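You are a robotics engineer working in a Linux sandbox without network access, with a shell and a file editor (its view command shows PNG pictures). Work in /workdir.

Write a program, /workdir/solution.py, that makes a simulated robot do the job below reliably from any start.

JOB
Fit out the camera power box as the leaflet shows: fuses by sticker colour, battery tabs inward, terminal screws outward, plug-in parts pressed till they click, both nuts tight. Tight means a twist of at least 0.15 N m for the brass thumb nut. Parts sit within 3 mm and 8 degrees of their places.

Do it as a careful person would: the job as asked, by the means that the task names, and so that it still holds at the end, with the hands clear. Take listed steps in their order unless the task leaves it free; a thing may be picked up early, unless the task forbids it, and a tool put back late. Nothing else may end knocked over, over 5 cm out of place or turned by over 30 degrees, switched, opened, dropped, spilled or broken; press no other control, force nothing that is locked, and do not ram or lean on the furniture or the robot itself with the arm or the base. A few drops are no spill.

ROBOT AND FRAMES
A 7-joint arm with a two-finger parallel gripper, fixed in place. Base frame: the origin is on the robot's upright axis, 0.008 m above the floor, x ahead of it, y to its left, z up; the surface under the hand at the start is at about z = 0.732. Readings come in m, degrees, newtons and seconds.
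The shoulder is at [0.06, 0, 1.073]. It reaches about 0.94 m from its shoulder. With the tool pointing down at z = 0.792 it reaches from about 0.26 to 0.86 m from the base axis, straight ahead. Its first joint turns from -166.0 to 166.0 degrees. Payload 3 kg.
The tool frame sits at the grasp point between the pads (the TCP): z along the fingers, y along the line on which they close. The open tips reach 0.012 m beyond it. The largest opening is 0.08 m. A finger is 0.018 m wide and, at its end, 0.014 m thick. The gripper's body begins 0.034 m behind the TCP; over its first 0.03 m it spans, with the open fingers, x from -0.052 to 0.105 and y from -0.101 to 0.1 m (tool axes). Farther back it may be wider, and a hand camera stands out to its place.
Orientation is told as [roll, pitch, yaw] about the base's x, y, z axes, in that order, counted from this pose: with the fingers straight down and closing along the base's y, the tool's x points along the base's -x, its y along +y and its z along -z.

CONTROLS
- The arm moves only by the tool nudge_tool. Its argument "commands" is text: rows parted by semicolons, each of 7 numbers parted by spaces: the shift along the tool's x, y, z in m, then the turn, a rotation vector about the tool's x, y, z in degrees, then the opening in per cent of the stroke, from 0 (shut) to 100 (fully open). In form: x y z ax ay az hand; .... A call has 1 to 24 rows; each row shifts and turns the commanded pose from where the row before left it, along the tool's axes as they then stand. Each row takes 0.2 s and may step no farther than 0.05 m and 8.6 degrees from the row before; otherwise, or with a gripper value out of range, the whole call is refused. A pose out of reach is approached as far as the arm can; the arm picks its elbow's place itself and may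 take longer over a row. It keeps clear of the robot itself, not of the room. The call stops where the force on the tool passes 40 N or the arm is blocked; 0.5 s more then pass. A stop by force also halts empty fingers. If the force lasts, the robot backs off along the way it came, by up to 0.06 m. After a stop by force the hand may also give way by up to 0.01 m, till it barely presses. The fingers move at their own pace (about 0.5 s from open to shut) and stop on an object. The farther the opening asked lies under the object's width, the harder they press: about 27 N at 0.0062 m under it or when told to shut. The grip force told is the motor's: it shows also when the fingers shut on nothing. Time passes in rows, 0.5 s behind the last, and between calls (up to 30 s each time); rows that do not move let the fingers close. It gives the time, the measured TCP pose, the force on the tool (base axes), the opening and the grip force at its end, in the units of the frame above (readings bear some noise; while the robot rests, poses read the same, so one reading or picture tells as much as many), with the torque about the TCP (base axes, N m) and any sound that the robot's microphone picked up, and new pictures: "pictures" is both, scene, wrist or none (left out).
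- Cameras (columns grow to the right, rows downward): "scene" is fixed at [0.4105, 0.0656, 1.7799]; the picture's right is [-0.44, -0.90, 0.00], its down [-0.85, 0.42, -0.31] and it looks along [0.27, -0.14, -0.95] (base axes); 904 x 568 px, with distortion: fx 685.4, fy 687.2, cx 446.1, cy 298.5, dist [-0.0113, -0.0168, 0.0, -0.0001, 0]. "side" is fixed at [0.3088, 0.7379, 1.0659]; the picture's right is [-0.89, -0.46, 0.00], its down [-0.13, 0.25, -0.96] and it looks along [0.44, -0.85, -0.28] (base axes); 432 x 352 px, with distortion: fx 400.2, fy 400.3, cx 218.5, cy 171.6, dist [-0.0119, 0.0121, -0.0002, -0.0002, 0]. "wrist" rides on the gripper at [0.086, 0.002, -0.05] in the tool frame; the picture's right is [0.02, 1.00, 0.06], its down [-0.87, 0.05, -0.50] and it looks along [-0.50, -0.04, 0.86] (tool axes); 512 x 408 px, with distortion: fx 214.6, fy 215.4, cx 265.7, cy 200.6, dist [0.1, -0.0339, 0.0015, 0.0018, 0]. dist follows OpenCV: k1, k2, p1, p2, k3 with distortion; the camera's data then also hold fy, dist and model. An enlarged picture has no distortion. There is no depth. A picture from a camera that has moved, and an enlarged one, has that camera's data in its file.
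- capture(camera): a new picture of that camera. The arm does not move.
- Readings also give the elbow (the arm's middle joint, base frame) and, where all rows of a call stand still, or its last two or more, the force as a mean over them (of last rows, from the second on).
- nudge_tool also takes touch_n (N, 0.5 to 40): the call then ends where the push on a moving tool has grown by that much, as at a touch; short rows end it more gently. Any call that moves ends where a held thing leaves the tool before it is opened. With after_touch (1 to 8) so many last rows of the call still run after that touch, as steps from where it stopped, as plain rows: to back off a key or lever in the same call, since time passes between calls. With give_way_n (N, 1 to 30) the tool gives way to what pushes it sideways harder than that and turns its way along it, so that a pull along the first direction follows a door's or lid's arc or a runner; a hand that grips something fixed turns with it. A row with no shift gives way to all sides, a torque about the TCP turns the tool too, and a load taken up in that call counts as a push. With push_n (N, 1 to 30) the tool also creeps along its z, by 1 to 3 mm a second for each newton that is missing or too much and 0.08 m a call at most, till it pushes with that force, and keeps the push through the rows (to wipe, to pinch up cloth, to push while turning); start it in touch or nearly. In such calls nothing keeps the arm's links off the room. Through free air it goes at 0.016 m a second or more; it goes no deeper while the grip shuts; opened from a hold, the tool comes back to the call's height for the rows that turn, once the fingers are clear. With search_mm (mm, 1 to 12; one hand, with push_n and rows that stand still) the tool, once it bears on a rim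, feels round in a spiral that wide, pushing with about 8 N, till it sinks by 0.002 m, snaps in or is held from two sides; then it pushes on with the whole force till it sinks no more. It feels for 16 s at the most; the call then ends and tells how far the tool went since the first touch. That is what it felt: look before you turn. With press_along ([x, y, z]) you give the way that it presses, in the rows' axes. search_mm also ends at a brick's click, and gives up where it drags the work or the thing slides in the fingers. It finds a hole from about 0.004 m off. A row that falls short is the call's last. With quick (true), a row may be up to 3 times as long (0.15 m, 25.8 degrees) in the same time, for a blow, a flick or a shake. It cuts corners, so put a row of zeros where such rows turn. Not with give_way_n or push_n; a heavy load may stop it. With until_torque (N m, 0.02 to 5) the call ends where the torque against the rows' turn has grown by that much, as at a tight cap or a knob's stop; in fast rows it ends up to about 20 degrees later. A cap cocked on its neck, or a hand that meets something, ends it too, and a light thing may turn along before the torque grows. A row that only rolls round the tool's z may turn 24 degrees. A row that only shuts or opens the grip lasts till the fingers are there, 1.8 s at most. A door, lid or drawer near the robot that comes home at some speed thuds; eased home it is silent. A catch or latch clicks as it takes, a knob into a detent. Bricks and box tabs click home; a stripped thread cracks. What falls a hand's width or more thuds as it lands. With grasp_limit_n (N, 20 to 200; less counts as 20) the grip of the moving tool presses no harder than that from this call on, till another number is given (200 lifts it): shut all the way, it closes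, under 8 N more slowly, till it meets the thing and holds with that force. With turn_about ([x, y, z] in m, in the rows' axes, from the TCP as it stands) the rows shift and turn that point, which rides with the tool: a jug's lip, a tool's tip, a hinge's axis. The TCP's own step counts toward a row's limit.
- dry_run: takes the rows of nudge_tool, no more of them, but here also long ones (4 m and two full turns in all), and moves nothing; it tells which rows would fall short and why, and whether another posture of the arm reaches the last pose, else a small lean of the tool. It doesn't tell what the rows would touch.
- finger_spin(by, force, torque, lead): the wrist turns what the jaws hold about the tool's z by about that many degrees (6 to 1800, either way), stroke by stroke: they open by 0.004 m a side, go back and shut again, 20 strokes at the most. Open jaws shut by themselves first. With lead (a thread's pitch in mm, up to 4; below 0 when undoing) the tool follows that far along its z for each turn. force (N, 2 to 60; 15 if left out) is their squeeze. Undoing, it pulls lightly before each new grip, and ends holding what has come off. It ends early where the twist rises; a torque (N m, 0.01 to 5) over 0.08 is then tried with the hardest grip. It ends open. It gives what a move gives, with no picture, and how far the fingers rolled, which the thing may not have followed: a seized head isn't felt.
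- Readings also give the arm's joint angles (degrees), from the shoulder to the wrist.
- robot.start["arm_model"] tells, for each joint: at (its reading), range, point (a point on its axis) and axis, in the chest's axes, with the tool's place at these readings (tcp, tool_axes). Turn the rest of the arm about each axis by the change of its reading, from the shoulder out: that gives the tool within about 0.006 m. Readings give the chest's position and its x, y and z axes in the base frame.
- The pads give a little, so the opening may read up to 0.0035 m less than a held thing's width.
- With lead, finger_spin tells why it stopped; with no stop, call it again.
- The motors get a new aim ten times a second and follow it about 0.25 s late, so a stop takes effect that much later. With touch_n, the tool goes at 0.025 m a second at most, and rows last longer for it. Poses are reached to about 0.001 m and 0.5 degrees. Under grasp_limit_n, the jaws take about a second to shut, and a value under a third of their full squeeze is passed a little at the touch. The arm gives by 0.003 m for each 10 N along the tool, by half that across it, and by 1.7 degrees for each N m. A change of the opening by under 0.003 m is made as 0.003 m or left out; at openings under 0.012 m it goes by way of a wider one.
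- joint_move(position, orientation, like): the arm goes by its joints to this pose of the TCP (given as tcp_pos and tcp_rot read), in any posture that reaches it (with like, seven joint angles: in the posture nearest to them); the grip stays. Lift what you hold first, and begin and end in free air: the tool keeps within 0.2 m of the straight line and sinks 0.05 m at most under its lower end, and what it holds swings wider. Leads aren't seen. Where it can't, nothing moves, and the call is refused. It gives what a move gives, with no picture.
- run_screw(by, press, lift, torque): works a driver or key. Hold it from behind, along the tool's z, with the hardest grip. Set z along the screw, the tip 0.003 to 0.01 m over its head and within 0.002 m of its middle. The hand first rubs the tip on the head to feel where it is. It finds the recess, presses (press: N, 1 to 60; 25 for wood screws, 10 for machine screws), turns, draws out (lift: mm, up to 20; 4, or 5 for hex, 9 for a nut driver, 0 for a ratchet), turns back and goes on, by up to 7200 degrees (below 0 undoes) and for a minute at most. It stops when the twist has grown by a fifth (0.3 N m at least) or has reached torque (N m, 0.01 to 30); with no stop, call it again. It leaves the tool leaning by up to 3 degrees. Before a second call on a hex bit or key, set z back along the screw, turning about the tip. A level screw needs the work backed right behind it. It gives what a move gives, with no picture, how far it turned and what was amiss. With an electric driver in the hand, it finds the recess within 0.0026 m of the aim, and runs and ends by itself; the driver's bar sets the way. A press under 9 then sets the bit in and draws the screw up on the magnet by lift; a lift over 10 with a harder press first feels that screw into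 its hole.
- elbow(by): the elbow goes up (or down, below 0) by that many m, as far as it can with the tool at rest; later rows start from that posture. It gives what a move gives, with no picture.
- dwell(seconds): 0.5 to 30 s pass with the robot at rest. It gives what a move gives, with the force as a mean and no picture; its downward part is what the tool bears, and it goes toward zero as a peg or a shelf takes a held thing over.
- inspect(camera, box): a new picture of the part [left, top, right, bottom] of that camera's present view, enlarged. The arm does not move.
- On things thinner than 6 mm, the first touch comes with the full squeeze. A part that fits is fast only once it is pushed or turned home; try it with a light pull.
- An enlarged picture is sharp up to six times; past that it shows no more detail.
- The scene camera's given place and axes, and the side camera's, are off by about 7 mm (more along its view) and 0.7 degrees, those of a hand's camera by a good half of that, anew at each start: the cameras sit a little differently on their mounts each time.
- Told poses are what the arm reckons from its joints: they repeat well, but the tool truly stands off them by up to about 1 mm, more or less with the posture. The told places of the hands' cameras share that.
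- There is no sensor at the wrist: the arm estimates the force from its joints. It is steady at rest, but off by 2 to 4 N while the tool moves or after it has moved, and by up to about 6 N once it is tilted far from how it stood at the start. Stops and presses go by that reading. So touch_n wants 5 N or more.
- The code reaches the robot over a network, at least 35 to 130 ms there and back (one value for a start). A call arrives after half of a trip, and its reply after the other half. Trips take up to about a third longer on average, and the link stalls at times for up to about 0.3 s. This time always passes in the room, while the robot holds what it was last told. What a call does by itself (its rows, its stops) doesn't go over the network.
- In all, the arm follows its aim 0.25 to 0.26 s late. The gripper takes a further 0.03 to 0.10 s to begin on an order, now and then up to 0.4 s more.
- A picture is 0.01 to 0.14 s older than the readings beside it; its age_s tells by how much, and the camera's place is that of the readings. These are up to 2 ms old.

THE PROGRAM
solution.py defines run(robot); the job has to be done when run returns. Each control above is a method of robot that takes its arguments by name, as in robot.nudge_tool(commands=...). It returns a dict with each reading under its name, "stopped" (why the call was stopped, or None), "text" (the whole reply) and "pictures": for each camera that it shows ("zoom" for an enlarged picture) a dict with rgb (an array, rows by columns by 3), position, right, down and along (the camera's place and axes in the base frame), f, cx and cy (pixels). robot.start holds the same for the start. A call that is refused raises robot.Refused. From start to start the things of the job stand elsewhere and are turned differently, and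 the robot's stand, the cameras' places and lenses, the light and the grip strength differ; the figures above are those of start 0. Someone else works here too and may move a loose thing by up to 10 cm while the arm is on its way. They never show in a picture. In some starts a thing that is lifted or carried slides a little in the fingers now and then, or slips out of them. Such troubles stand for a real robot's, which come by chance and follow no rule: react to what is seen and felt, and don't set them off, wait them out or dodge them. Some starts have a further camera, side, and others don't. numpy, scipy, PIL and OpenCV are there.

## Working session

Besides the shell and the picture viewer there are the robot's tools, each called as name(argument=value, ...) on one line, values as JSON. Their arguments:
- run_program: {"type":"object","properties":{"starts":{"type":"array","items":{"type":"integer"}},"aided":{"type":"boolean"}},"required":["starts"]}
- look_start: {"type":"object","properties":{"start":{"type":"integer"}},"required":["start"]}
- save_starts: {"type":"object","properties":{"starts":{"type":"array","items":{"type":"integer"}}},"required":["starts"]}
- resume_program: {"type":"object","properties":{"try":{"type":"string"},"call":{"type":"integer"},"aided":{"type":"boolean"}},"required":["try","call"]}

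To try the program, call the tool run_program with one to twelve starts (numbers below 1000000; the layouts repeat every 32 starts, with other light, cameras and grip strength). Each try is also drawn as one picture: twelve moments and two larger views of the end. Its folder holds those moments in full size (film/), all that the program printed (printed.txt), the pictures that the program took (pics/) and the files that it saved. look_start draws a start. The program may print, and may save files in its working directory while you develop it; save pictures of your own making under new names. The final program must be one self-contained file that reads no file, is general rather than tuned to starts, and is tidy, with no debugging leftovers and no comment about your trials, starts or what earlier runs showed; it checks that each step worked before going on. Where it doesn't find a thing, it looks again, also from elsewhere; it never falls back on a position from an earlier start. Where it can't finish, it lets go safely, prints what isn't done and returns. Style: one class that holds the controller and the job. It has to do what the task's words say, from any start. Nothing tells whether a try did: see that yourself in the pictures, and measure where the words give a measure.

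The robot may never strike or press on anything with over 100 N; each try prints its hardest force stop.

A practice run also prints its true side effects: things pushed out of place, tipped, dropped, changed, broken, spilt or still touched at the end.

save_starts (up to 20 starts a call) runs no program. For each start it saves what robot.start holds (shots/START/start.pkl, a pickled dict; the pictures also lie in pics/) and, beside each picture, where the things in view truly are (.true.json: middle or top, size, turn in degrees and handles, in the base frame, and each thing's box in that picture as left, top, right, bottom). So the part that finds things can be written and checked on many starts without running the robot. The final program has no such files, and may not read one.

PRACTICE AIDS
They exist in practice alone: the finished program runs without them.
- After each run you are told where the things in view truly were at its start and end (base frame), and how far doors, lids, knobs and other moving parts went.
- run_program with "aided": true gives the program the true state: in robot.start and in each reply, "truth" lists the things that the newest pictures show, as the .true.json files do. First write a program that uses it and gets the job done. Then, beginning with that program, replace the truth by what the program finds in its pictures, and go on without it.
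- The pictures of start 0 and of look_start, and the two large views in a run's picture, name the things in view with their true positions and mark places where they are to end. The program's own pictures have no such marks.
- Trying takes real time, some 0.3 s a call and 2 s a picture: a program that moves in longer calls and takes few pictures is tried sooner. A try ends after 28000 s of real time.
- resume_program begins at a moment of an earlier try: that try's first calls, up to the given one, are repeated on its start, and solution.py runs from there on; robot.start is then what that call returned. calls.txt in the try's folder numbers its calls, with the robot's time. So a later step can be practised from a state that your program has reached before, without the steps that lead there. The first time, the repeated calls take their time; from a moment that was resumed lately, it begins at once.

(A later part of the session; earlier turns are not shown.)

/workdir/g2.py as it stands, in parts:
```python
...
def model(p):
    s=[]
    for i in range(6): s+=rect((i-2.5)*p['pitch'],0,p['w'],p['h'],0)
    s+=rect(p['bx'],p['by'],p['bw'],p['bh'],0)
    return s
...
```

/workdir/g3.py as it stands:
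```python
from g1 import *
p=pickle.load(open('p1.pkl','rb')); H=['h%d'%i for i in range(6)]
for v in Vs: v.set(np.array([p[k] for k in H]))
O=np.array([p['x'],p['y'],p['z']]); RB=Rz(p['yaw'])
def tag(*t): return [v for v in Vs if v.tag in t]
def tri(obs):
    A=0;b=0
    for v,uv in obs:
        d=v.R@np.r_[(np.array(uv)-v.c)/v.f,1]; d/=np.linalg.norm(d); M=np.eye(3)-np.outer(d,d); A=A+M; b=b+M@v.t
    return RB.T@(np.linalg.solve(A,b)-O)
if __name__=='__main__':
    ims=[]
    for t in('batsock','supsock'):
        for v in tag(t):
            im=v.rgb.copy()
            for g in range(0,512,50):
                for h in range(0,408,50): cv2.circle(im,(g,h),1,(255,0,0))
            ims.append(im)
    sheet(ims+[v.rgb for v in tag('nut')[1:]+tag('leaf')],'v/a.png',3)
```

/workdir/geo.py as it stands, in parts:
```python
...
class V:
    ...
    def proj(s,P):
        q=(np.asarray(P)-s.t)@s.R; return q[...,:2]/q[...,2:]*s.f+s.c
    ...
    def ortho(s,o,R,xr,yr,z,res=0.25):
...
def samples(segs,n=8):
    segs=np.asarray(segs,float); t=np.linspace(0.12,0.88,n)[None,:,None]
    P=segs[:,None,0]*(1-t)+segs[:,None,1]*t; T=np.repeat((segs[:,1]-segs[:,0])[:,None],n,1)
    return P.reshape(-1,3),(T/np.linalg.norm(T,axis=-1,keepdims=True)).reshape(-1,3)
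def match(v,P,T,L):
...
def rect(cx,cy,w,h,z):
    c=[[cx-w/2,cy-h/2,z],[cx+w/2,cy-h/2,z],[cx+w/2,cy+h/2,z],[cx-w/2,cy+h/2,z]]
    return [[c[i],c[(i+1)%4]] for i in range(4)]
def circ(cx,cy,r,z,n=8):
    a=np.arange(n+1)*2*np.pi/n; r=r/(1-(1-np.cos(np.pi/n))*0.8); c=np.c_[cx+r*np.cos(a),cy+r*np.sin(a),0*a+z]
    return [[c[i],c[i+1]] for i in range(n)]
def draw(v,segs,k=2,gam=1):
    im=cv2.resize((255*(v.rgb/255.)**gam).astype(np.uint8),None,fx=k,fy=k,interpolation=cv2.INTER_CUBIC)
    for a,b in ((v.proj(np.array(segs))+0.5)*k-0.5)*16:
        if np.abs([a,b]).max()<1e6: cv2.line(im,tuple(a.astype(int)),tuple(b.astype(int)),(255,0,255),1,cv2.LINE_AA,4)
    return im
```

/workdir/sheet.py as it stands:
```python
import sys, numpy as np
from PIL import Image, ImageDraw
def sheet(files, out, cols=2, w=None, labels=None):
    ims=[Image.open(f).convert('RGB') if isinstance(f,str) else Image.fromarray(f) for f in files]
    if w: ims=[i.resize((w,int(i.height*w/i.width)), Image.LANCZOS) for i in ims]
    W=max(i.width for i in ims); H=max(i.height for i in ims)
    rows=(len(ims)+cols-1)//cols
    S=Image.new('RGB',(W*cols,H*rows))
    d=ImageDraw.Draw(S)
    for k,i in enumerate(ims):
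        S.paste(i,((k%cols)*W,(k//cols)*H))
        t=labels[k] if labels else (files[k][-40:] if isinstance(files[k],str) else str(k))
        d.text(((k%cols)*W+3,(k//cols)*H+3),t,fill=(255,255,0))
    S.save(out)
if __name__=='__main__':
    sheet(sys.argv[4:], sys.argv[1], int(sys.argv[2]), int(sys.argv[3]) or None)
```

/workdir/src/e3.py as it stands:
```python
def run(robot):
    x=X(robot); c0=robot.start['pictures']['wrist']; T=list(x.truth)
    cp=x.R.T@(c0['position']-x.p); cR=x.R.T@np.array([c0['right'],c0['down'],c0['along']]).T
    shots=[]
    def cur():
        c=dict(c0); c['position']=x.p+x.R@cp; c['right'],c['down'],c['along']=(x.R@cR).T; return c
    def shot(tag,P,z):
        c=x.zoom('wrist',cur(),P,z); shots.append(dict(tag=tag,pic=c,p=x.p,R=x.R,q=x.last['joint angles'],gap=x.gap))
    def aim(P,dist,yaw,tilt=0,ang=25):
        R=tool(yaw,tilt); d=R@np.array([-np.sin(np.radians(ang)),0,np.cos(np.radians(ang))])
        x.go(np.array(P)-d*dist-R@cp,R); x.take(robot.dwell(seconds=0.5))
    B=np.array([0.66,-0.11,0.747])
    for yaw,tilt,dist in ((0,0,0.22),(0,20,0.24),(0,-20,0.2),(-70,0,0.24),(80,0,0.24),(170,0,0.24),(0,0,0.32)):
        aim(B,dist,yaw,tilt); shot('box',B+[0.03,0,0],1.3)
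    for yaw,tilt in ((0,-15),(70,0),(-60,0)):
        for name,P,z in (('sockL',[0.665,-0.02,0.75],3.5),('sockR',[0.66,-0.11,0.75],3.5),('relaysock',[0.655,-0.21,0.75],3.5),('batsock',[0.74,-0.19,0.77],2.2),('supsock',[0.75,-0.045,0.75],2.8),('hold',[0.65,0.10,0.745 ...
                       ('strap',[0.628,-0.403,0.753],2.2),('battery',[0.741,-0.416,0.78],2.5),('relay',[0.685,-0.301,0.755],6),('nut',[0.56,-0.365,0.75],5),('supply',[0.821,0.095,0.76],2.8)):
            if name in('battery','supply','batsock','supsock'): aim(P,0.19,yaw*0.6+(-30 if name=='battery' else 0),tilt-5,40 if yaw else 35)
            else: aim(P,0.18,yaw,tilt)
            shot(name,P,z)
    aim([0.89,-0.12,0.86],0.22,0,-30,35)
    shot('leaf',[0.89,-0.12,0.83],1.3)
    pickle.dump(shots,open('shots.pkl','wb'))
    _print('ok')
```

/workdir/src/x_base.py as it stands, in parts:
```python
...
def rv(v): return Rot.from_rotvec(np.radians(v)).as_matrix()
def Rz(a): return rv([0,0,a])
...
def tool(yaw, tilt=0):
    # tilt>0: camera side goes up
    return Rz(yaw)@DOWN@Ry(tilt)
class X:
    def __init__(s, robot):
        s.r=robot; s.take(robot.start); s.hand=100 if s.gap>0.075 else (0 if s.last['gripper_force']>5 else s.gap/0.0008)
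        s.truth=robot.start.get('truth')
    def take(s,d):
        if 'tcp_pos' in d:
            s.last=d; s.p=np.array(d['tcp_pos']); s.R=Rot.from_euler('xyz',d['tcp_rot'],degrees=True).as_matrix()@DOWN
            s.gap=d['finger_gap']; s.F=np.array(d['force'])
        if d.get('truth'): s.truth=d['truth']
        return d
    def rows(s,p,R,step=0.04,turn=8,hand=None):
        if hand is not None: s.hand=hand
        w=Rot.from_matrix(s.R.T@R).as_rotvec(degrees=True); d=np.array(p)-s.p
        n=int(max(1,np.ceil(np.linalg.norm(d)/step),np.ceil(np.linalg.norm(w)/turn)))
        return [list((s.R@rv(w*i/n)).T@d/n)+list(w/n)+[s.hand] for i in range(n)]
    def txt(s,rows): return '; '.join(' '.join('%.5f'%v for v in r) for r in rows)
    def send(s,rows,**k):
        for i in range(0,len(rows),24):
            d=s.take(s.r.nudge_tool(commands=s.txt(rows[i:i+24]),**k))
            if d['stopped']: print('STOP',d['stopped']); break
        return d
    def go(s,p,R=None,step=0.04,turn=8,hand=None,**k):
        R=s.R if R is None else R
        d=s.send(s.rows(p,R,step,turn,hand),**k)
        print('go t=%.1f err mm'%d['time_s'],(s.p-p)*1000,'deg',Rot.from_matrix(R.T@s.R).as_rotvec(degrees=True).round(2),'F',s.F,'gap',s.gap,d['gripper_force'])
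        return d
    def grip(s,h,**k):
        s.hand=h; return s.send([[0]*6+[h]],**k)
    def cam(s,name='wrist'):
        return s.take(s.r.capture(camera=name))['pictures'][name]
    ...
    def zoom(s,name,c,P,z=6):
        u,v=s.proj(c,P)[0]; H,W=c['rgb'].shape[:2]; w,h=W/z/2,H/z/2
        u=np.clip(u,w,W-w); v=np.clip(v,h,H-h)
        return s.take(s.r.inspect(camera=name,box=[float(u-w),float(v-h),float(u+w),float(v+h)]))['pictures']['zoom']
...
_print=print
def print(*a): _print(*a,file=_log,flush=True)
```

View /workdir/v/a.png

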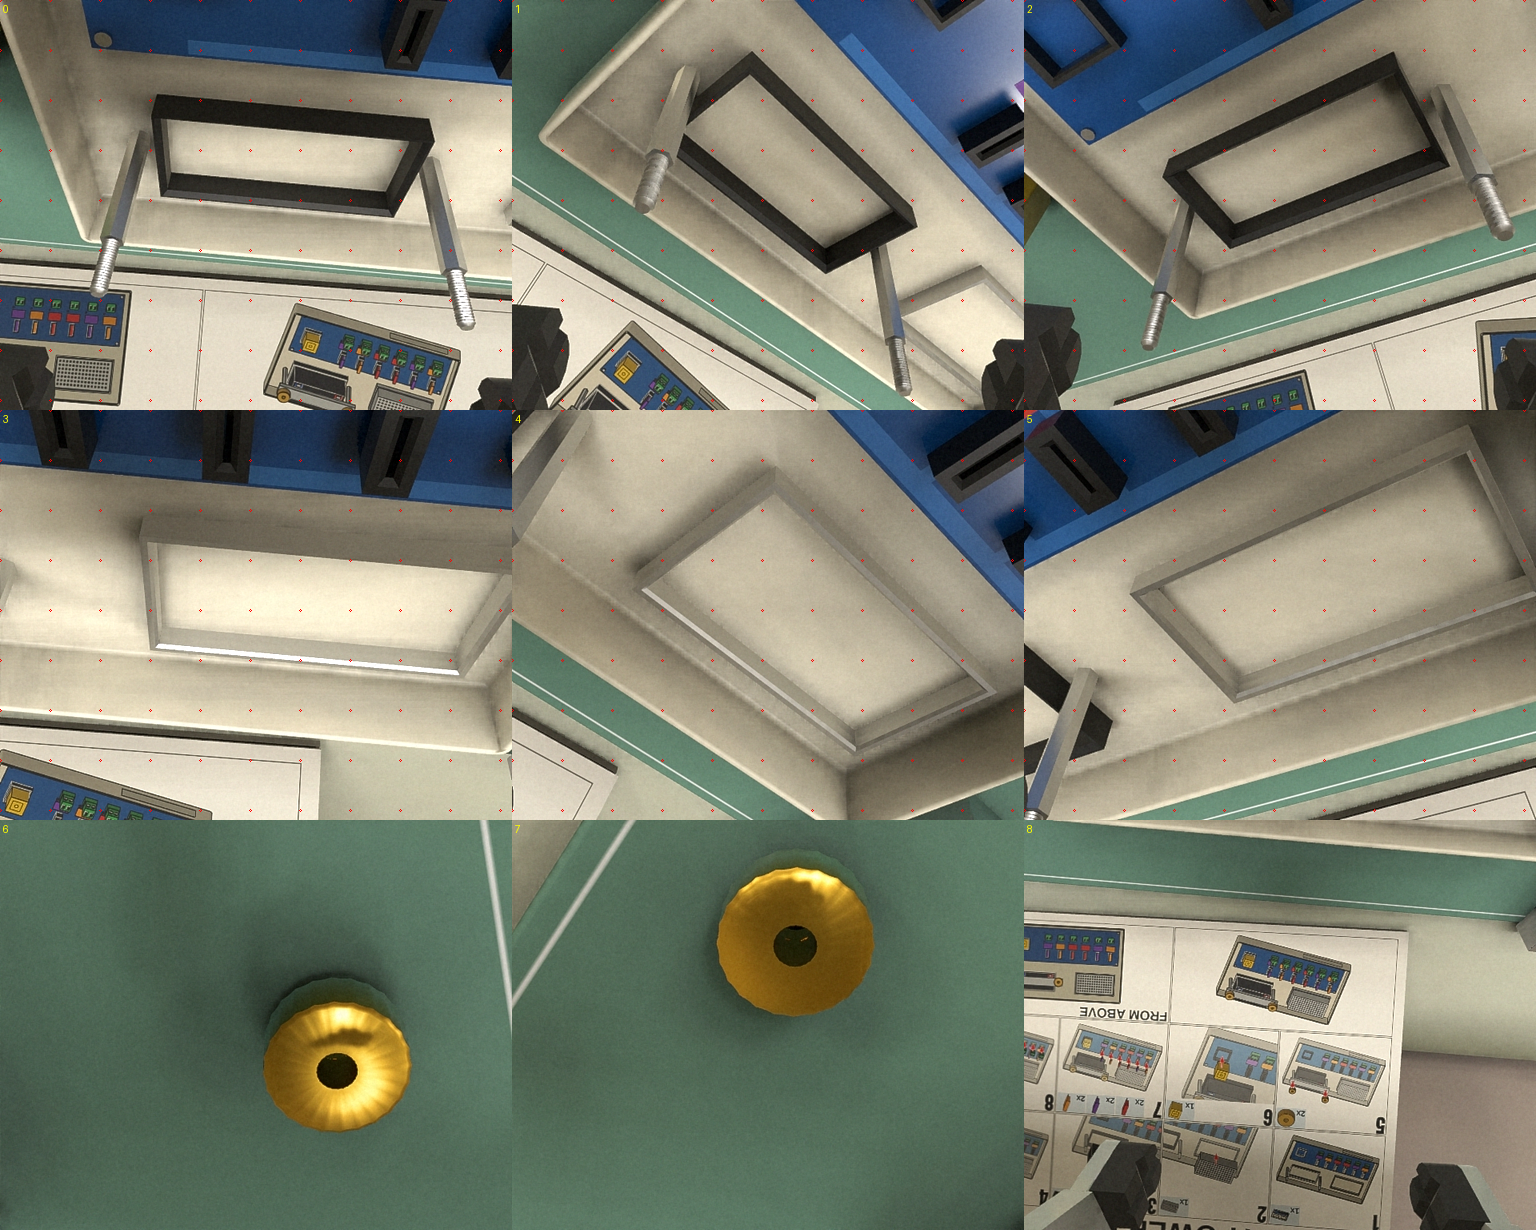

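```bash
cd /workdir; cat > g4.py <<'EOF'
from g3 import *
b=tag('batsock'); s=tag('supsock')
def t3(vs,pts): return tri([(v,(q[0]%512,q[1]%410)) for v,q in zip(vs,pts) if q])
print('studR tip',t3(b,[(98,290),(645,205),(1149,345)]),'studL tip',t3(b,[(467,323),(905,390),(1504,232)]))
print('pillar top R',t3(b,[(112,240),(659,158),(1162,297)]),'L',t3(b,[(454,270),(896,342),(1483,183)]))
print('bat top corners',t3(b,[(160,196),None,(1232,248)]),t3(b,[(395,217),(828,274),(1449,165)]),'bottom',t3(b,[(157,94),(752,51),(1169,158)]),t3(b,[(430,119),(912,208),(1394,51)]))
print('sup top',t3(s,[(152,650),(635,588),(1235,702)]),t3(s,[(462,677),(857,755),None]),t3(s,[(139,537),(772,488),(1130,594)]),'bot',t3(s,[(144,513),(776,464),(1135,578)]))
print('rim corner R',t3(b,[(88,240),(541,135),(1195,317)]))
def fitn(Vs,model,q,free,Ls=(8,5,3,2),n=8):
    def build(q):
        S,N=model(q); R=RB@Rz(q.get('yaw',0)); return np.array(S,float)@R.T+O+RB@[q['x'],q['y'],0],np.array(N,float)@R.T
    for L in Ls:
        S,N=build(q); P,T=samples(S,n); N=np.repeat(N,n,0); M=[]
        for v in Vs:
            ok,u,nn=match(v,P,T,L); M.append((ok&(((v.t-P)*N).sum(1)>=0),u,nn))
        def res(x):
            r=dict(q); r.update(zip(free,x)); P,_=samples(build(r)[0],n)
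            return np.concatenate([((v.proj(P[ok])-u[ok])*nn[ok]).sum(1) for v,(ok,u,nn) in zip(Vs,M)])
        s=least_squares(res,[q[k] for k in free],loss='cauchy',f_scale=max(0.5,L/4)); q.update(zip(free,s.x))
    print({k:round(float(q[k]),2) for k in free},round(np.median(abs(s.fun)),2))
    return build(q)[0]
NN=[[0,-1,0],[1,0,0],[0,1,0],[-1,0,0]]
def block(q,cx=0,cy=0):
    return rect(cx,cy,q['w'],q['h'],q['zt'])+rect(cx,cy,q['w'],q['h'],q['zb']), list(-np.array(NN))+NN
def row(q):
    S=[];N=[]
    for i in range(6):
        a,b=block(q,(i-2.5)*q['pitch']); S+=a; N+=b
    return S,N
def top(q): return rect(0,0,q['w'],q['h'],q['zt']),[[0,0,0]]*4
def inner(q): return rect(0,0,q['w'],q['h'],q['zb']),-np.array(NN)
def rowin(q): return sum([rect((i-2.5)*q['pitch'],0,q['w'],q['h'],q['zb']) for i in range(6)],[]),list(-np.array(NN))*6
if __name__=='__main__':
  ims=[]; A=['x','y','w','h','zt']
  def do(name,tags,m,q,free,k=0,**kw):
    print(name,end=' '); vs=tag(*tags); S=fitn(vs,m,q,free,**kw); ims.append(draw(vs[k],S,1,0.7)); return q
  do('termsock',('sockL','sockR'),row,dict(x=0,y=-23,w=19,h=13,zt=7.5,zb=0,pitch=32.84),A)
  do('fusesock',('sockL','sockR'),row,dict(x=0,y=21,w=10,h=22.5,zt=8,zb=0,pitch=32.84),A,2)
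  q=do('relaysock',('relaysock',),block,dict(x=147,y=-2,w=31.5,h=31.5,zt=7,zb=0),A)
  fitn(tag('relaysock'),inner,dict(q,w=26,h=26),['w','h'])
  q=do('bat',('batsock',),block,dict(x=107,y=91,w=101,h=49,zt=1,zb=-10),A+['zb'],1)
  fitn(tag('batsock'),inner,dict(q,w=95,h=43),['w','h'])
  q=do('sup',('supsock',),block,dict(x=-48,y=91,w=104,h=56,zt=-2,zb=-10),A+['zb'],1)
  fitn(tag('supsock'),inner,dict(q,w=98,h=50),['w','h'])
  sheet(ims+[tag('hold')[1].ortho(O,RB,(-270,-92),(-90,50),-6,0.35)],'v/a.png',3)
EOF
python3 g4.py
```

```text
studR tip [166.744  91.919  57.516] studL tip [48.837 91.753 57.643]
pillar top R [167.025  92.341  38.683] L [48.68  91.918 39.265]
bat top corners [158.922 118.846  -0.266] [ 57.38  114.872   2.73 ] bottom [158.233  67.748 -10.025] [57.107 67.642 -9.418]
sup top [  4.442 119.666  -2.294] [-96.964 118.191  -1.229] [ 4.92  65.055 -2.081] bot [  5.361  64.337 -10.113]
rim corner R [191.032 137.891  13.336]
termsock {'x': -0.0, 'y': -21.73, 'w': 18.13, 'h': 12.23, 'zt': 8.42} 0.35
fusesock {'x': 0.01, 'y': 20.77, 'w': 9.58, 'h': 22.5, 'zt': 9.39} 0.23
relaysock {'x': 146.83, 'y': -1.49, 'w': 31.64, 'h': 31.61, 'zt': 7.4} 0.17
{'w': 25.5, 'h': 29.52} 0.3
bat {'x': 108.21, 'y': 91.82, 'w': 100.24, 'h': 48.27, 'zt': 2.24, 'zb': -9.99} 0.37
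{'w': 95.12, 'h': 43.99} 0.35
sup {'x': -46.49, 'y': 91.37, 'w': 103.36, 'h': 53.97, 'zt': -2.24, 'zb': -10.2} 0.11
{'w': 97.69, 'h': 52.29} 0.18
```

View /workdir/v/a.png

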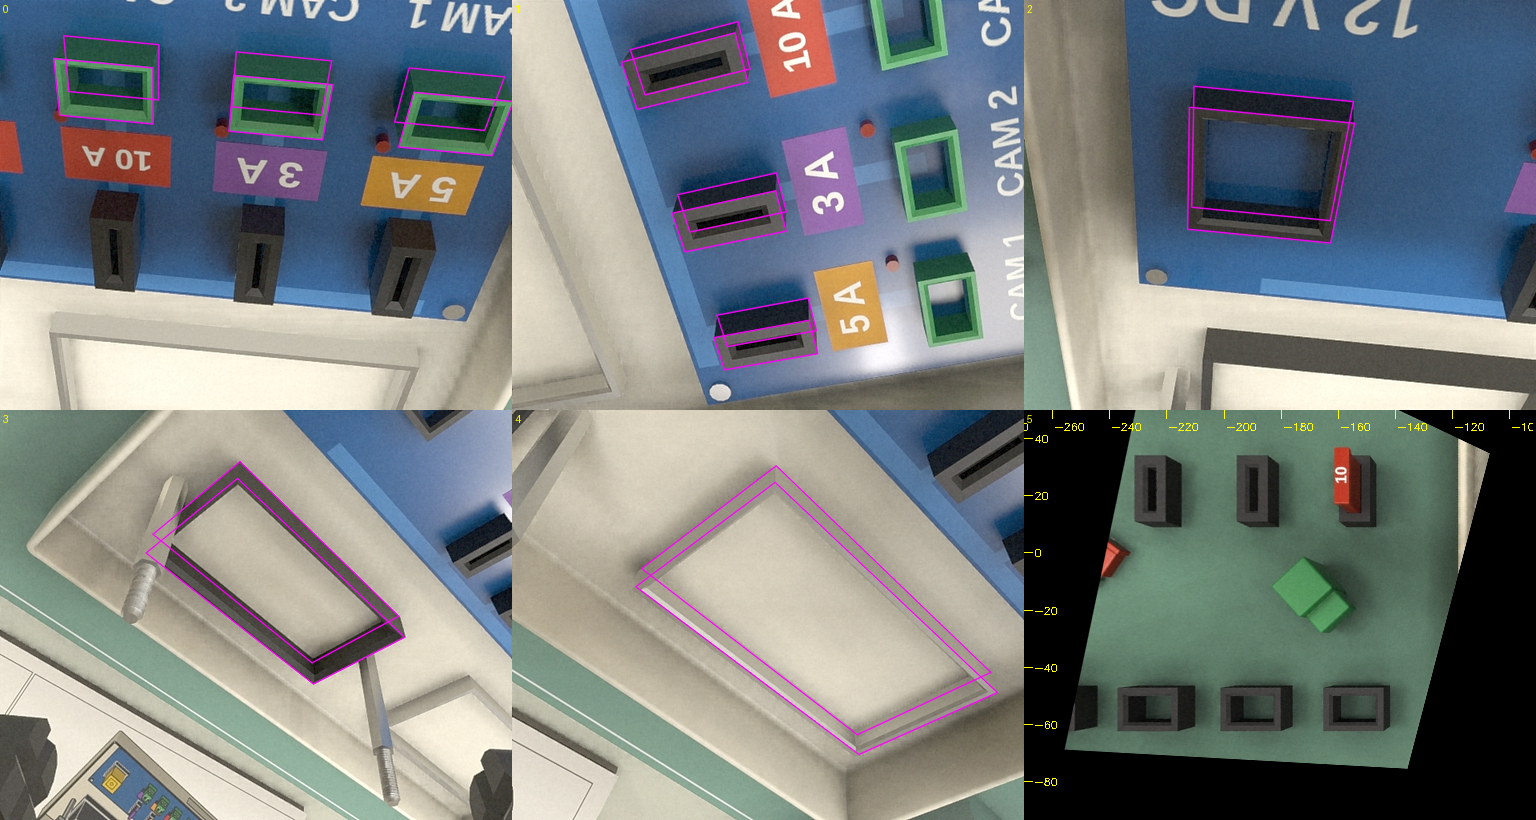

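```bash
cd /workdir; cat > g5.py <<'EOF'
from g4 import *
import json
from PIL import Image
def load(d,n):
    c=json.load(open(f'{d}/pics/{n}_zoom.json')); c['rgb']=np.array(Image.open(f'{d}/pics/{n}_zoom.png').convert('RGB'))
    v=V(dict(pic=c,tag='z'+n)); v.set(np.array([p[k] for k in H])); Vs.append(v)
for n in ('018','020','023','019'): load('runs/003_start0',n)
def loc(x,y,yaw):
    q=RB.T@(np.array([x,y,0])-O); return dict(x=q[0],y=q[1],yaw=yaw-p['yaw'])
ims=[]; A=['x','y','w','h','zt']
def do(name,tags,m,q,free,k=0,**kw):
    print(name,end=' '); vs=tag(*tags); S=fitn(vs,m,q,free,**kw); ims.append(draw(vs[k],S,1,0.7)); return q
do('fhold',('hold','hold2'),row,dict(x=-238,y=21,w=10,h=23,zt=-5,zb=-13.5,pitch=34,yaw=0),A+['zb','pitch','yaw'])
q=do('thold',('hold','hold2'),row,dict(x=-240,y=-54,w=21,h=15,zt=-5,zb=-13.5,pitch=34.5,yaw=0),A+['zb','pitch','yaw'])
do('battery',('battery',),block,dict(loc(741,-416,170),w=94,h=42,zt=37,zb=-13.5),A+['zb','yaw'])
do('supply',('supply',),top,dict(loc(821,95,173),w=97,h=49,zt=15.5,zb=-13.5),A+['yaw'])
do('relay',('relay',),block,dict(loc(685,-301,40),w=25,h=25,zt=13.5,zb=-13.5),A+['zb','yaw'])
def strap(q): 
    S=rect(0,0,q['w'],q['h'],q['zt'])+circ(q['d'],0,q['r'],q['zt'])+circ(-q['d'],0,q['r'],q['zt']); return S,np.zeros((len(S),3))
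do('strap',('strap',),strap,dict(loc(628,-403,87),w=139,h=19,zt=2,d=59,r=3.8),A+['d','r','yaw'])
n=tag('nut'); c=tri([(n[0],(352,185)),(n[1],(337,250)),(n[2],(283,125))])
def nut(q): 
    S=circ(0,0,q['R'],q['zt'],16)+circ(0,0,q['r'],q['zt'],12); return S,np.zeros((len(S),3))
do('nut',('nut',),nut,dict(x=c[0],y=c[1],zt=c[2],R=11.5,r=3.2),['x','y','zt','R','r'])
def sil(x0,x1,w,t,z):
    S=rect((x0+x1)/2,0,x1-x0,w,z+t/2)+rect((x0+x1)/2,0,x1-x0,w,z-t/2); return S,list(-np.array(NN))+NN
def term(q):
    a,b=sil(-q['lb'],0,q['w'],q['t'],q['z']); c,d=sil(0,q['lp'],q['wp'],q['tp'],q['z']+q['dz']); d[3]=d[7]=[0,0,-1]; return a+c,b+d
v=tag('hold')[1]
do('term',('z023','hold'),term,dict(x=-168.5,y=-17,yaw=-47,z=-6.3,lb=14,lp=8,w=15,t=14.4,wp=14,tp=8,dz=0),['x','y','yaw','z','lb','lp','w','t','wp','tp','dz'],3,Ls=(14,8,5,4,3))
def fuse(q):
    S=[];N=[]
    for a in ((-q['lb'],-q['lb']+q['lc'],q['wc'],q['tc']),(-q['lb']+q['lc'],0,q['w'],q['t']),(0,q['lp'],q['wp'],q['tp'])):
        s,n=sil(*a,q['z']); 
        if S: n[3]=n[7]=[0,0,-1]
        S+=s;N+=n
    return S,N
l=loc(668,180,140); 
do('fuse',('z018','hold2'),fuse,dict(x=l['x']-1.5,y=l['y']-2,yaw=-126.5,z=-11,lb=11.5,lc=1.5,wc=18.4,tc=5,lp=6.5,w=17.2,t=4.6,wp=14,tp=0.7),['x','y','yaw','z','lb','lp','w','t','wp','wc'],3,Ls=(12,8,5,4,3))
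sheet(ims,'v/a.png',3)
EOF
python3 g5.py
```

```text
studR tip [166.744  91.919  57.516] studL tip [48.837 91.753 57.643]
pillar top R [167.025  92.341  38.683] L [48.68  91.918 39.265]
bat top corners [158.922 118.846  -0.266] [ 57.38  114.872   2.73 ] bottom [158.233  67.748 -10.025] [57.107 67.642 -9.418]
sup top [  4.442 119.666  -2.294] [-96.964 118.191  -1.229] [ 4.92  65.055 -2.081] bot [  5.361  64.337 -10.113]
rim corner R [191.032 137.891  13.336]
fhold {'x': -238.44, 'y': 22.74, 'w': 7.4, 'h': 23.05, 'zt': -5.81, 'zb': -13.76, 'pitch': 34.22, 'yaw': -0.05} 0.33
thold {'x': -241.1, 'y': -54.54, 'w': 20.96, 'h': 15.13, 'zt': -5.09, 'zb': -13.57, 'pitch': 34.6, 'yaw': -0.03} 0.36
battery {'x': 338.89, 'y': 109.18, 'w': 93.86, 'h': 41.52, 'zt': 35.79, 'zb': -12.76, 'yaw': 263.61} 0.2
supply {'x': -175.16, 'y': 157.83, 'w': 95.79, 'h': 49.19, 'zt': 14.68, 'yaw': 267.06} 0.33
relay {'x': 227.74, 'y': 45.99, 'w': 25.12, 'h': 25.0, 'zt': 12.96, 'zb': -12.71, 'yaw': 134.02} 0.23
strap {'x': 333.12, 'y': -4.77, 'w': 138.34, 'h': 18.91, 'zt': 1.87, 'd': 58.79, 'r': 3.74, 'yaw': 180.3} 0.3
nut {'x': 289.16, 'y': -81.77, 'zt': 1.68, 'R': 11.55, 'r': 3.21} 0.65
term {'x': -165.1, 'y': -17.76, 'yaw': -47.61, 'z': -7.16, 'lb': 14.22, 'lp': 2.86, 'w': 14.45, 't': 14.8, 'wp': 6.15, 'tp': 18.92, 'dz': -2.08} 0.32
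fuse {'x': -253.36, 'y': -2.58, 'yaw': -125.84, 'z': -11.33, 'lb': 11.92, 'lp': 6.25, 'w': 19.68, 't': -3.64, 'wp': 13.62, 'wc': 18.08} 0.36
```

View /workdir/v/a.png

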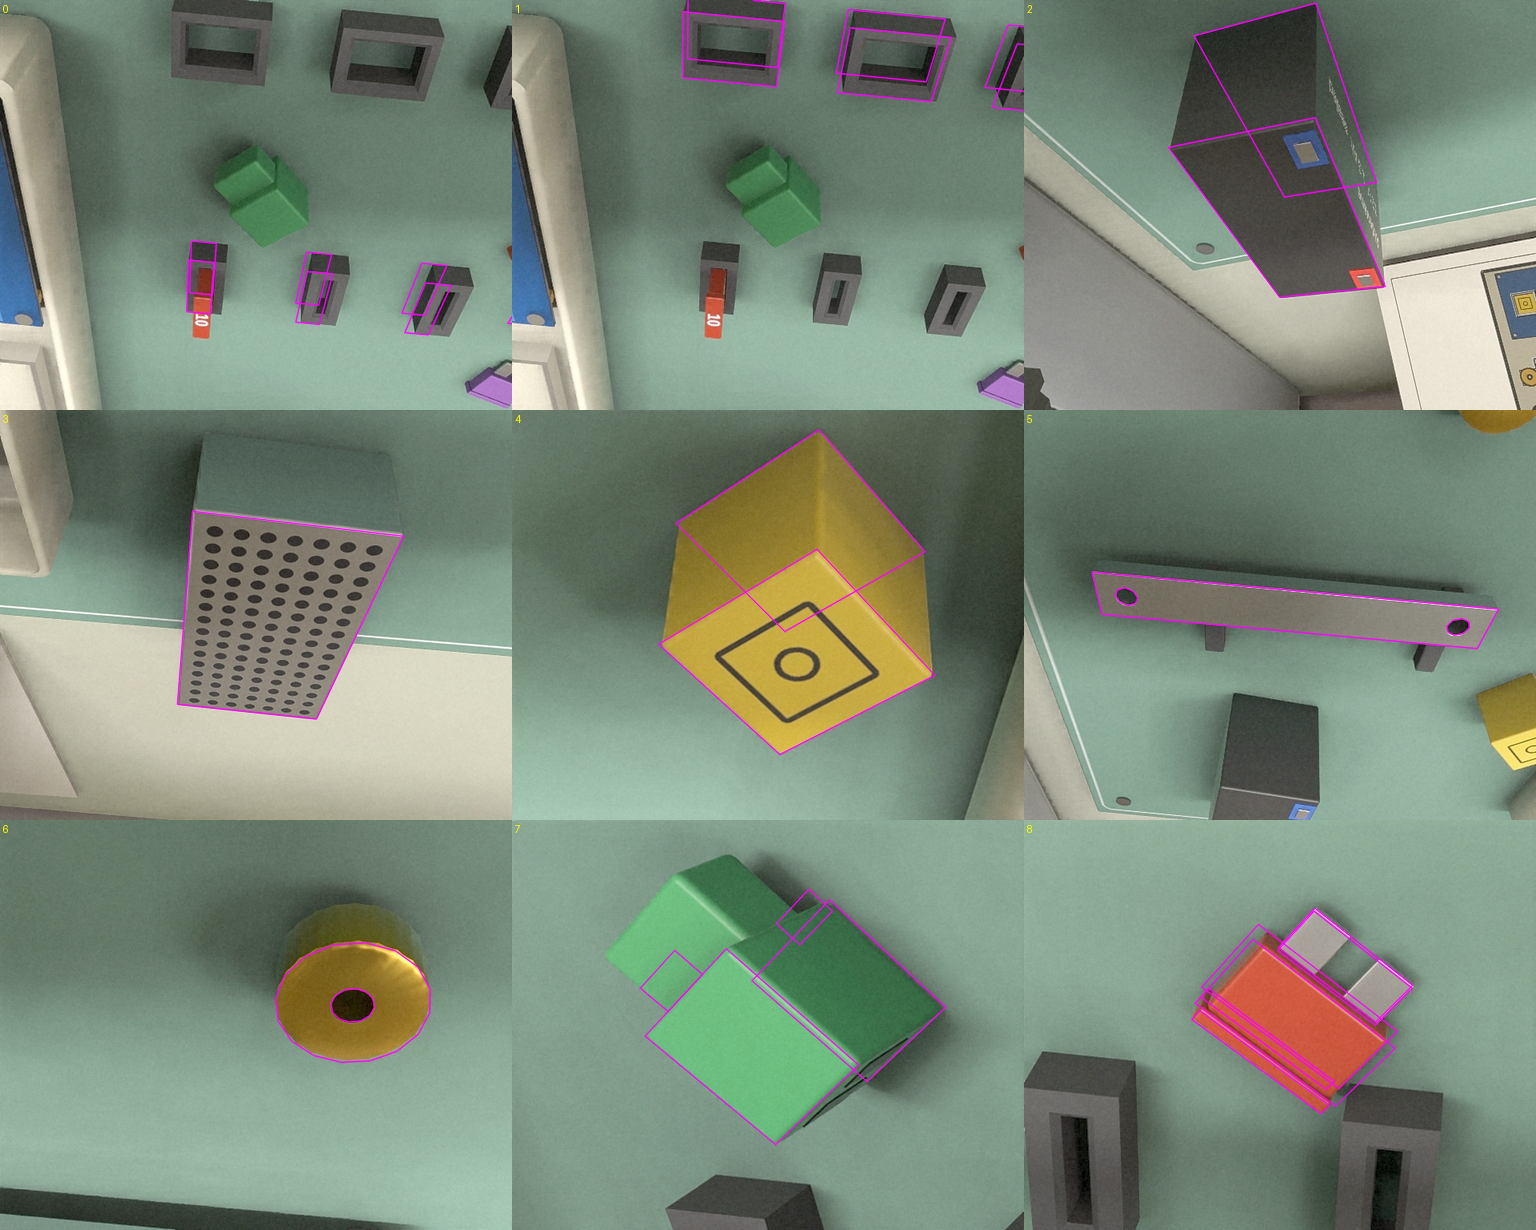

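```bash
cd /workdir; python3 - <<'EOF'
s=open('src/x_base.py').read()
s=s.replace("s.truth=robot.start.get('truth')\n","""s.truth=robot.start.get('truth'); s.cp=s.p.copy(); s.cR=s.R.copy(); s.shots=[]
        s.P=dict(robot.start['pictures'])
        for n in ('wrist','side','scene'):
            if n not in s.P: s.P[n]=s.cam(n)
        c0=s.P['wrist']; s.wp=s.R.T@(c0['position']-s.p); s.wR=s.R.T@np.array([c0['right'],c0['down'],c0['along']]).T
    def shot(s,tag,P,z,name='wrist'):
        c=dict(s.P[name])
        if name=='wrist': c['position']=s.p+s.R@s.wp; c['right'],c['down'],c['along']=(s.R@s.wR).T
        c=s.zoom(name,c,P,z); s.shots.append(dict(tag=tag,pic=c,p=s.p,R=s.R,q=s.last['joint angles'],gap=s.gap))
        pickle.dump(s.shots,open('shots.pkl','wb'))
    def wait(s,t=0.5):
        s.take(s.r.dwell(seconds=t)); print('  wait err',(s.p-s.cp)*1000,Rot.from_matrix(s.cR.T@s.R).as_rotvec(degrees=True).round(2),s.F)
    def sync(s):
        s.wait(1); s.cp=s.p.copy(); s.cR=s.R.copy()
    def near(s,P):
        t=min(s.truth,key=lambda t:np.linalg.norm(np.array(t['centre'])-P)); print('TRUTH',t); return t
""")
s=s.replace("w=Rot.from_matrix(s.R.T@R).as_rotvec(degrees=True); d=np.array(p)-s.p","w=Rot.from_matrix(s.cR.T@R).as_rotvec(degrees=True); d=np.array(p)-s.cp")
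s=s.replace("list((s.R@rv(w*i/n))","list((s.cR@rv(w*i/n))")
s=s.replace("R=s.R if R is None else R","R=s.cR if R is None else R")
s=s.replace("        print('go t=","""        if d['stopped']:
            u=np.array(p)-s.cp; u/=np.linalg.norm(u); s.cp=s.cp+u*(u@(s.p-s.cp))
        else: s.cp=np.array(p,float); s.cR=R
        print('go t=""")
s=s.replace("if d['stopped']: print('STOP',d['stopped']); break","""for l in d['text'].split('\\n'):
                if l.split(':')[0] not in ('time_s','tcp_pos','tcp_rot','force','torque','finger_gap','gripper_force','joint angles','elbow','chest position','chest axes') and 'joints allow' not in l: print('  >>',l[:200])
            if d['stopped']: break""")
open('src/x_base.py','w').write(s)
EOF
cat > src/e4.py <<'EOF'
O=np.array([653.1,-70.57,754.95])/1000; BY=-93.49; RB=Rz(BY); Z=np.array([0,0,1.])
def B(x,y,z): return O+RB@np.array([x,y,z])/1000
def stand(x,c,u,L,T,s0,hold,hyaw,b,zs,a=52):
    U=Rz(u)[:,0]; R=tool(u+180,a)
    head=np.array([c[0],c[1],zs+T/2])-U*L/2
    p=head+U*s0; p[2]=zs+0.0152
    x.go(p+Z*0.08,R,hand=40); x.go(p+Z*0.03); x.wait(); x.wait(); x.wait()
    x.shot('pre',head+U*L/2,4)
    x.go(p,step=0.006); x.wait(); x.grip(0); print('gap',x.gap,x.last['gripper_force'],x.F)
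    x.shot('grip',head+U*L/2,4); x.near(p)
    tip=R.T@(head+U*L-p)
    x.go(p+Z*0.05); x.shot('lift',x.p+R@tip/2,4); x.near(x.p)
    R2=tool(hyaw,-b); q=hold-R2@tip
    x.go(q+Z*0.05,R2); x.go(q+Z*0.004,step=0.01); x.wait()
    x.shot('over',hold+Z*0.008,4); x.shot('over',hold+Z*0.008,6,'side'); x.near(x.p)
    x.go(q-Z*0.005,step=0.001,touch_n=6); x.wait(); x.shot('in',hold+Z*0.008,4); x.near(x.p)
    x.grip(32); x.go(x.cp-R2[:,2]*0.01+Z*0.02,step=0.01); x.shot('free',hold+Z*0.008,4); x.near(hold)
    x.go(x.cp+Z*0.05)
def run(robot):
    x=X(robot)
    stand(x,[0.508,0.103],112,0.022,0.0145,0.0,B(-154.5,-54.5,-5.2),BY+90,33,0.732)
    stand(x,[0.732,0.185],154,0.0182,0.005,0.002,B(-188.5,22.7,-5.5),BY,28,0.7414) if 0 else None
    stand(x,[0.733,0.228],-131,0.0182,0.005,0.002,B(-223.5,22.7,-5.5),BY,28,0.7414)
    _print('ok')
EOF
cat src/x_base.py src/e4.py > solution.py
cat > last.py <<'EOF'
import pickle,glob,sys
from sheet import sheet
d=sorted(glob.glob('runs/*'))[-1]; print(d)
S=pickle.load(open(d+'/shots.pkl','rb'))
sheet([s['pic']['rgb'] for s in S],'v/a.png',int(sys.argv[1]),int(sys.argv[2]),[str(i)+s['tag'] for i,s in enumerate(S)])
print(open(d+'/log.txt').read())
EOF
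```

```text
(no output)
```

run_program(starts=[0], aided=true)

```text
start 0: the program ran to its end; ended at 51 s after 48 calls; force stops 0; side effects: none; picture: runs/006_start0/film.png
truly, at the start (base frame, m): stand-by battery middle [0.741, -0.416, 0.766], turned 170.0 degrees; battery strap middle [0.628, -0.403, 0.753], turned 87.0 degrees; orange fuse middle [0.733, 0.228, 0.744], turned -131.0 degrees; terminal block middle [0.54, 0.314, 0.739], turned 101.0 degrees; purple fuse middle [0.777, 0.293, 0.741], turned 87.0 degrees; terminal block middle [0.508, 0.103, 0.739], turned 22.0 degrees; red fuse middle [0.668, 0.18, 0.744], turned 140.0 degrees; terminal block middle [0.65, 0.279, 0.749], turned 37.0 degrees; red fuse middle [0.685, 0.082, 0.752], turned -94.0 degrees; terminal block middle [0.575, 0.277, 0.749], turned -84.0 degrees; orange fuse middle [0.737, 0.263, 0.744], turned 152.0 degrees; terminal block middle [0.648, 0.097, 0.749], turned 129.0 degrees; purple fuse middle [0.732, 0.185, 0.744], turned 154.0 degrees; terminal block middle [0.59, 0.212, 0.749], turned 50.0 degrees; relay middle [0.685, -0.301, 0.755], turned 40.0 degrees; supply module middle [0.821, 0.095, 0.756], turned 173.0 degrees
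truly, at the end (base frame, m): stand-by battery middle [0.741, -0.416, 0.766], turned 170.0 degrees; battery strap middle [0.628, -0.403, 0.753], turned 87.0 degrees; orange fuse middle [0.733, 0.228, 0.744], turned -131.0 degrees; terminal block middle [0.54, 0.314, 0.739], turned 101.0 degrees; purple fuse middle [0.777, 0.293, 0.741], turned 87.0 degrees; terminal block middle [0.586, 0.091, 0.752], turned 78.0 degrees; red fuse middle [0.668, 0.18, 0.744], turned 140.0 degrees; terminal block middle [0.65, 0.279, 0.749], turned 37.0 degrees; red fuse middle [0.685, 0.082, 0.752], turned -94.0 degrees; terminal block middle [0.575, 0.277, 0.749], turned -84.0 degrees; orange fuse middle [0.737, 0.263, 0.744], turned 152.0 degrees; terminal block middle [0.648, 0.097, 0.749], turned 129.0 degrees; purple fuse middle [0.732, 0.185, 0.744], turned 154.0 degrees; terminal block middle [0.59, 0.212, 0.749], turned 50.0 degrees; relay middle [0.685, -0.301, 0.755], turned 40.0 degrees; supply module middle [0.821, 0.095, 0.756], turned 173.0 degrees
ok
```

```bash
cd /workdir; python3 last.py 5 340 | sed "s/'size.*'yaw/yaw/"
```

```text
runs/006_start0
go t=2.9 err mm [-0.1207 -0.401   0.    ] deg [ 0.02 -0.2   0.06] F [-0.2 -1.   1.5] gap 0.0321 0.0
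go t=3.9 err mm [ 0.0793  0.199  -0.4   ] deg [ 0.08 -0.1  -0.06] F [-0.9 -0.7  4.4] gap 0.0321 0.0
  wait err [-0.2207  0.099  -0.1   ] [ 0.08 -0.2  -0.06] [-0.9 -0.6  4.6]
  wait err [-0.2207  0.099  -0.1   ] [ 0.08 -0.2  -0.06] [-1.  -0.6  4.6]
  wait err [-0.2207  0.099  -0.1   ] [ 0.08 -0.2  -0.06] [-1.  -0.6  4.6]
go t=9.0 err mm [-0.1207  0.699   5.4   ] deg [-0.22 -1.8  -0.07] F [-5.  -1.5 21. ] gap 0.0321 0.1
  wait err [-0.1207  0.799   5.3   ] [-0.22 -2.   -0.07] [-4.9 -1.5 20.5]
  >> mean force: [-5.42, -1.61, 22.29]
gap 0.0144 27.1 [-4.5 -3.7 19.4]
TRUTH {'name': 'terminal block', 'centre': [0.509, 0.103, 0.739], yaw': 22.0, 'tilt': 90, 'foot_top_z': [0.732, 0.746]}
go t=12.1 err mm [-0.5207 -0.001  -0.1   ] deg [-0.04 -0.2   0.19] F [ 0.2 -0.3  3.1] gap 0.0144 26.9
TRUTH {'name': 'terminal block', 'centre': [0.508, 0.102, 0.784], yaw': 23.0, 'tilt': 92, 'foot_top_z': [0.777, 0.792]}
go t=15.3 err mm [0.085  0.1735 0.4408] deg [-0.09 -0.    0.18] F [ 0.5 -0.4  2.9] gap 0.0144 27.7
go t=16.9 err mm [0.185  0.2735 0.1408] deg [-0.03  0.1   0.26] F [-0.5  1.8  2.8] gap 0.0144 27.0
  wait err [0.185  0.1735 0.3408] [-0.03  0.1   0.26] [-0.4  1.8  2.7]
TRUTH {'name': 'terminal block', 'centre': [0.614, 0.087, 0.765], yaw': 86.0, 'tilt': 7, 'foot_top_z': [0.753, 0.777]}
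  >> stopped in row 7: the force on the tool changed by as much as was asked; the commanded pose now lies on the row's line, as far along as the tool got
go t=20.2 err mm [0.185  0.2735 5.5408] deg [-0.03  0.1   0.26] F [-0.1  0.7  3.2] gap 0.0144 26.9
  wait err [0.085  0.3735 0.    ] [-0.03  0.1   0.26] [-0.1  0.8  3. ]
TRUTH {'name': 'terminal block', 'centre': [0.614, 0.087, 0.761], yaw': 86.0, 'tilt': 7, 'foot_top_z': [0.749, 0.773]}
  >> mean force: [-0.17, 0.83, 2.96]
go t=23.3 err mm [-0.6787  0.0419 -0.4867] deg [-0.03  0.1   0.26] F [-0.9  0.3  2.2] gap 0.0252 0.0
TRUTH {'name': 'terminal block', 'centre': [0.586, 0.091, 0.752], yaw': 78.0, 'tilt': 180, 'foot_top_z': [0.741, 0.764]}
go t=24.3 err mm [-0.7787  0.6419  0.0133] deg [-0.09  0.1   0.18] F [ 1.6 -1.   2.3] gap 0.0252 0.0
  >> out of reach, approached as far as the arm can: row 11 (row 11: the arm is stretched; short by 0.007 m and 3.0 degrees)
go t=27.3 err mm [-27.058  -27.5584   2.6   ] deg [ -1.69 -14.95  10.5 ] F [-0.8 -2.   1.5] gap 0.0324 0.1
  >> out of reach, approached as far as the arm can: row 1 (row 1: the arm is stretched; short by 0.018 m and 0.0 degrees)
go t=28.2 err mm [-26.858  -28.0584  45.3   ] deg [ -1.68 -15.05  10.52] F [-0.7 -1.   1.9] gap 0.0324 0.1
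  wait err [-26.958  -27.9584  45.3   ] [ -1.68 -15.05  10.52] [-0.7 -1.   1.8]
  wait err [-26.958  -27.8584  45.3   ] [ -1.68 -15.05  10.52] [-0.7 -1.   1.9]
  wait err [-26.958  -27.8584  45.3   ] [ -1.68 -15.05  10.52] [-0.7 -1.   1.9]
  >> out of reach, approached as far as the arm can: row 2 (row 2: the arm is stretched; short by 0.005 m and 0.0 degrees)
go t=32.5 err mm [-25.958  -27.8584  70.3   ] deg [ -1.68 -15.05  10.52] F [-0.8 -2.1  1.9] gap 0.0324 0.0
  wait err [-25.958  -27.8584  70.1   ] [ -1.67 -15.15  10.53] [-0.8 -2.1  1.8]
  >> mean force: [-0.78, -2.09, 1.85]
gap 0.0 19.5 [-0.8 -2.1  1.9]
TRUTH {'name': 'orange fuse', 'centre': [0.733, 0.228, 0.744], yaw': -131.0, 'tilt': 88, 'foot_top_z': [0.741, 0.746]}
go t=36.0 err mm [-39.758  -32.3584  67.9   ] deg [ -1.67 -15.15  10.53] F [-1.7 -3.7  0.3] gap 0.0 19.4
TRUTH {'name': 'red fuse', 'centre': [0.668, 0.18, 0.744], yaw': 140.0, 'tilt': 88, 'foot_top_z': [0.741, 0.746]}
go t=40.6 err mm [-49.5534 -24.9096  46.4908] deg [-9.76  7.65 14.05] F [ 0.3 -0.1  2.1] gap 0.0 19.0
go t=42.3 err mm [-37.3534 -20.7096  48.1908] deg [-9.65  7.56 14.02] F [ 0.8 -2.3  1.3] gap 0.0 20.0
  wait err [-36.9534 -21.0096  47.6908] [-9.65  7.56 14.02] [ 0.8 -2.1  1.9]
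TRUTH {'name': 'terminal block', 'centre': [0.648, 0.097, 0.749], yaw': 129.0, 'tilt': 90, 'foot_top_z': [0.741, 0.756]}
go t=46.1 err mm [-34.7534 -19.5096  48.2908] deg [-9.64  7.46 14.01] F [ 0.6 -2.9  2.4] gap 0.0 19.5
  wait err [-34.7534 -19.5096  48.4908] [-9.65  7.56 14.02] [ 0.6 -2.9  2.4]
TRUTH {'name': 'terminal block', 'centre': [0.648, 0.097, 0.749], yaw': 129.0, 'tilt': 90, 'foot_top_z': [0.741, 0.756]}
  >> mean force: [0.32, -2.75, 2.49]
go t=49.4 err mm [-42.2392 -22.6956  47.5613] deg [-9.65  7.56 14.02] F [-0.2 -1.3  0.3] gap 0.0261 0.1
TRUTH {'name': 'red fuse', 'centre': [0.668, 0.18, 0.744], yaw': 140.0, 'tilt': 88, 'foot_top_z': [0.741, 0.746]}
go t=50.5 err mm [-55.6392 -27.2956  45.0613] deg [-9.7   7.67 13.95] F [ 0.8 -1.5  2.1] gap 0.0261 0.1
```

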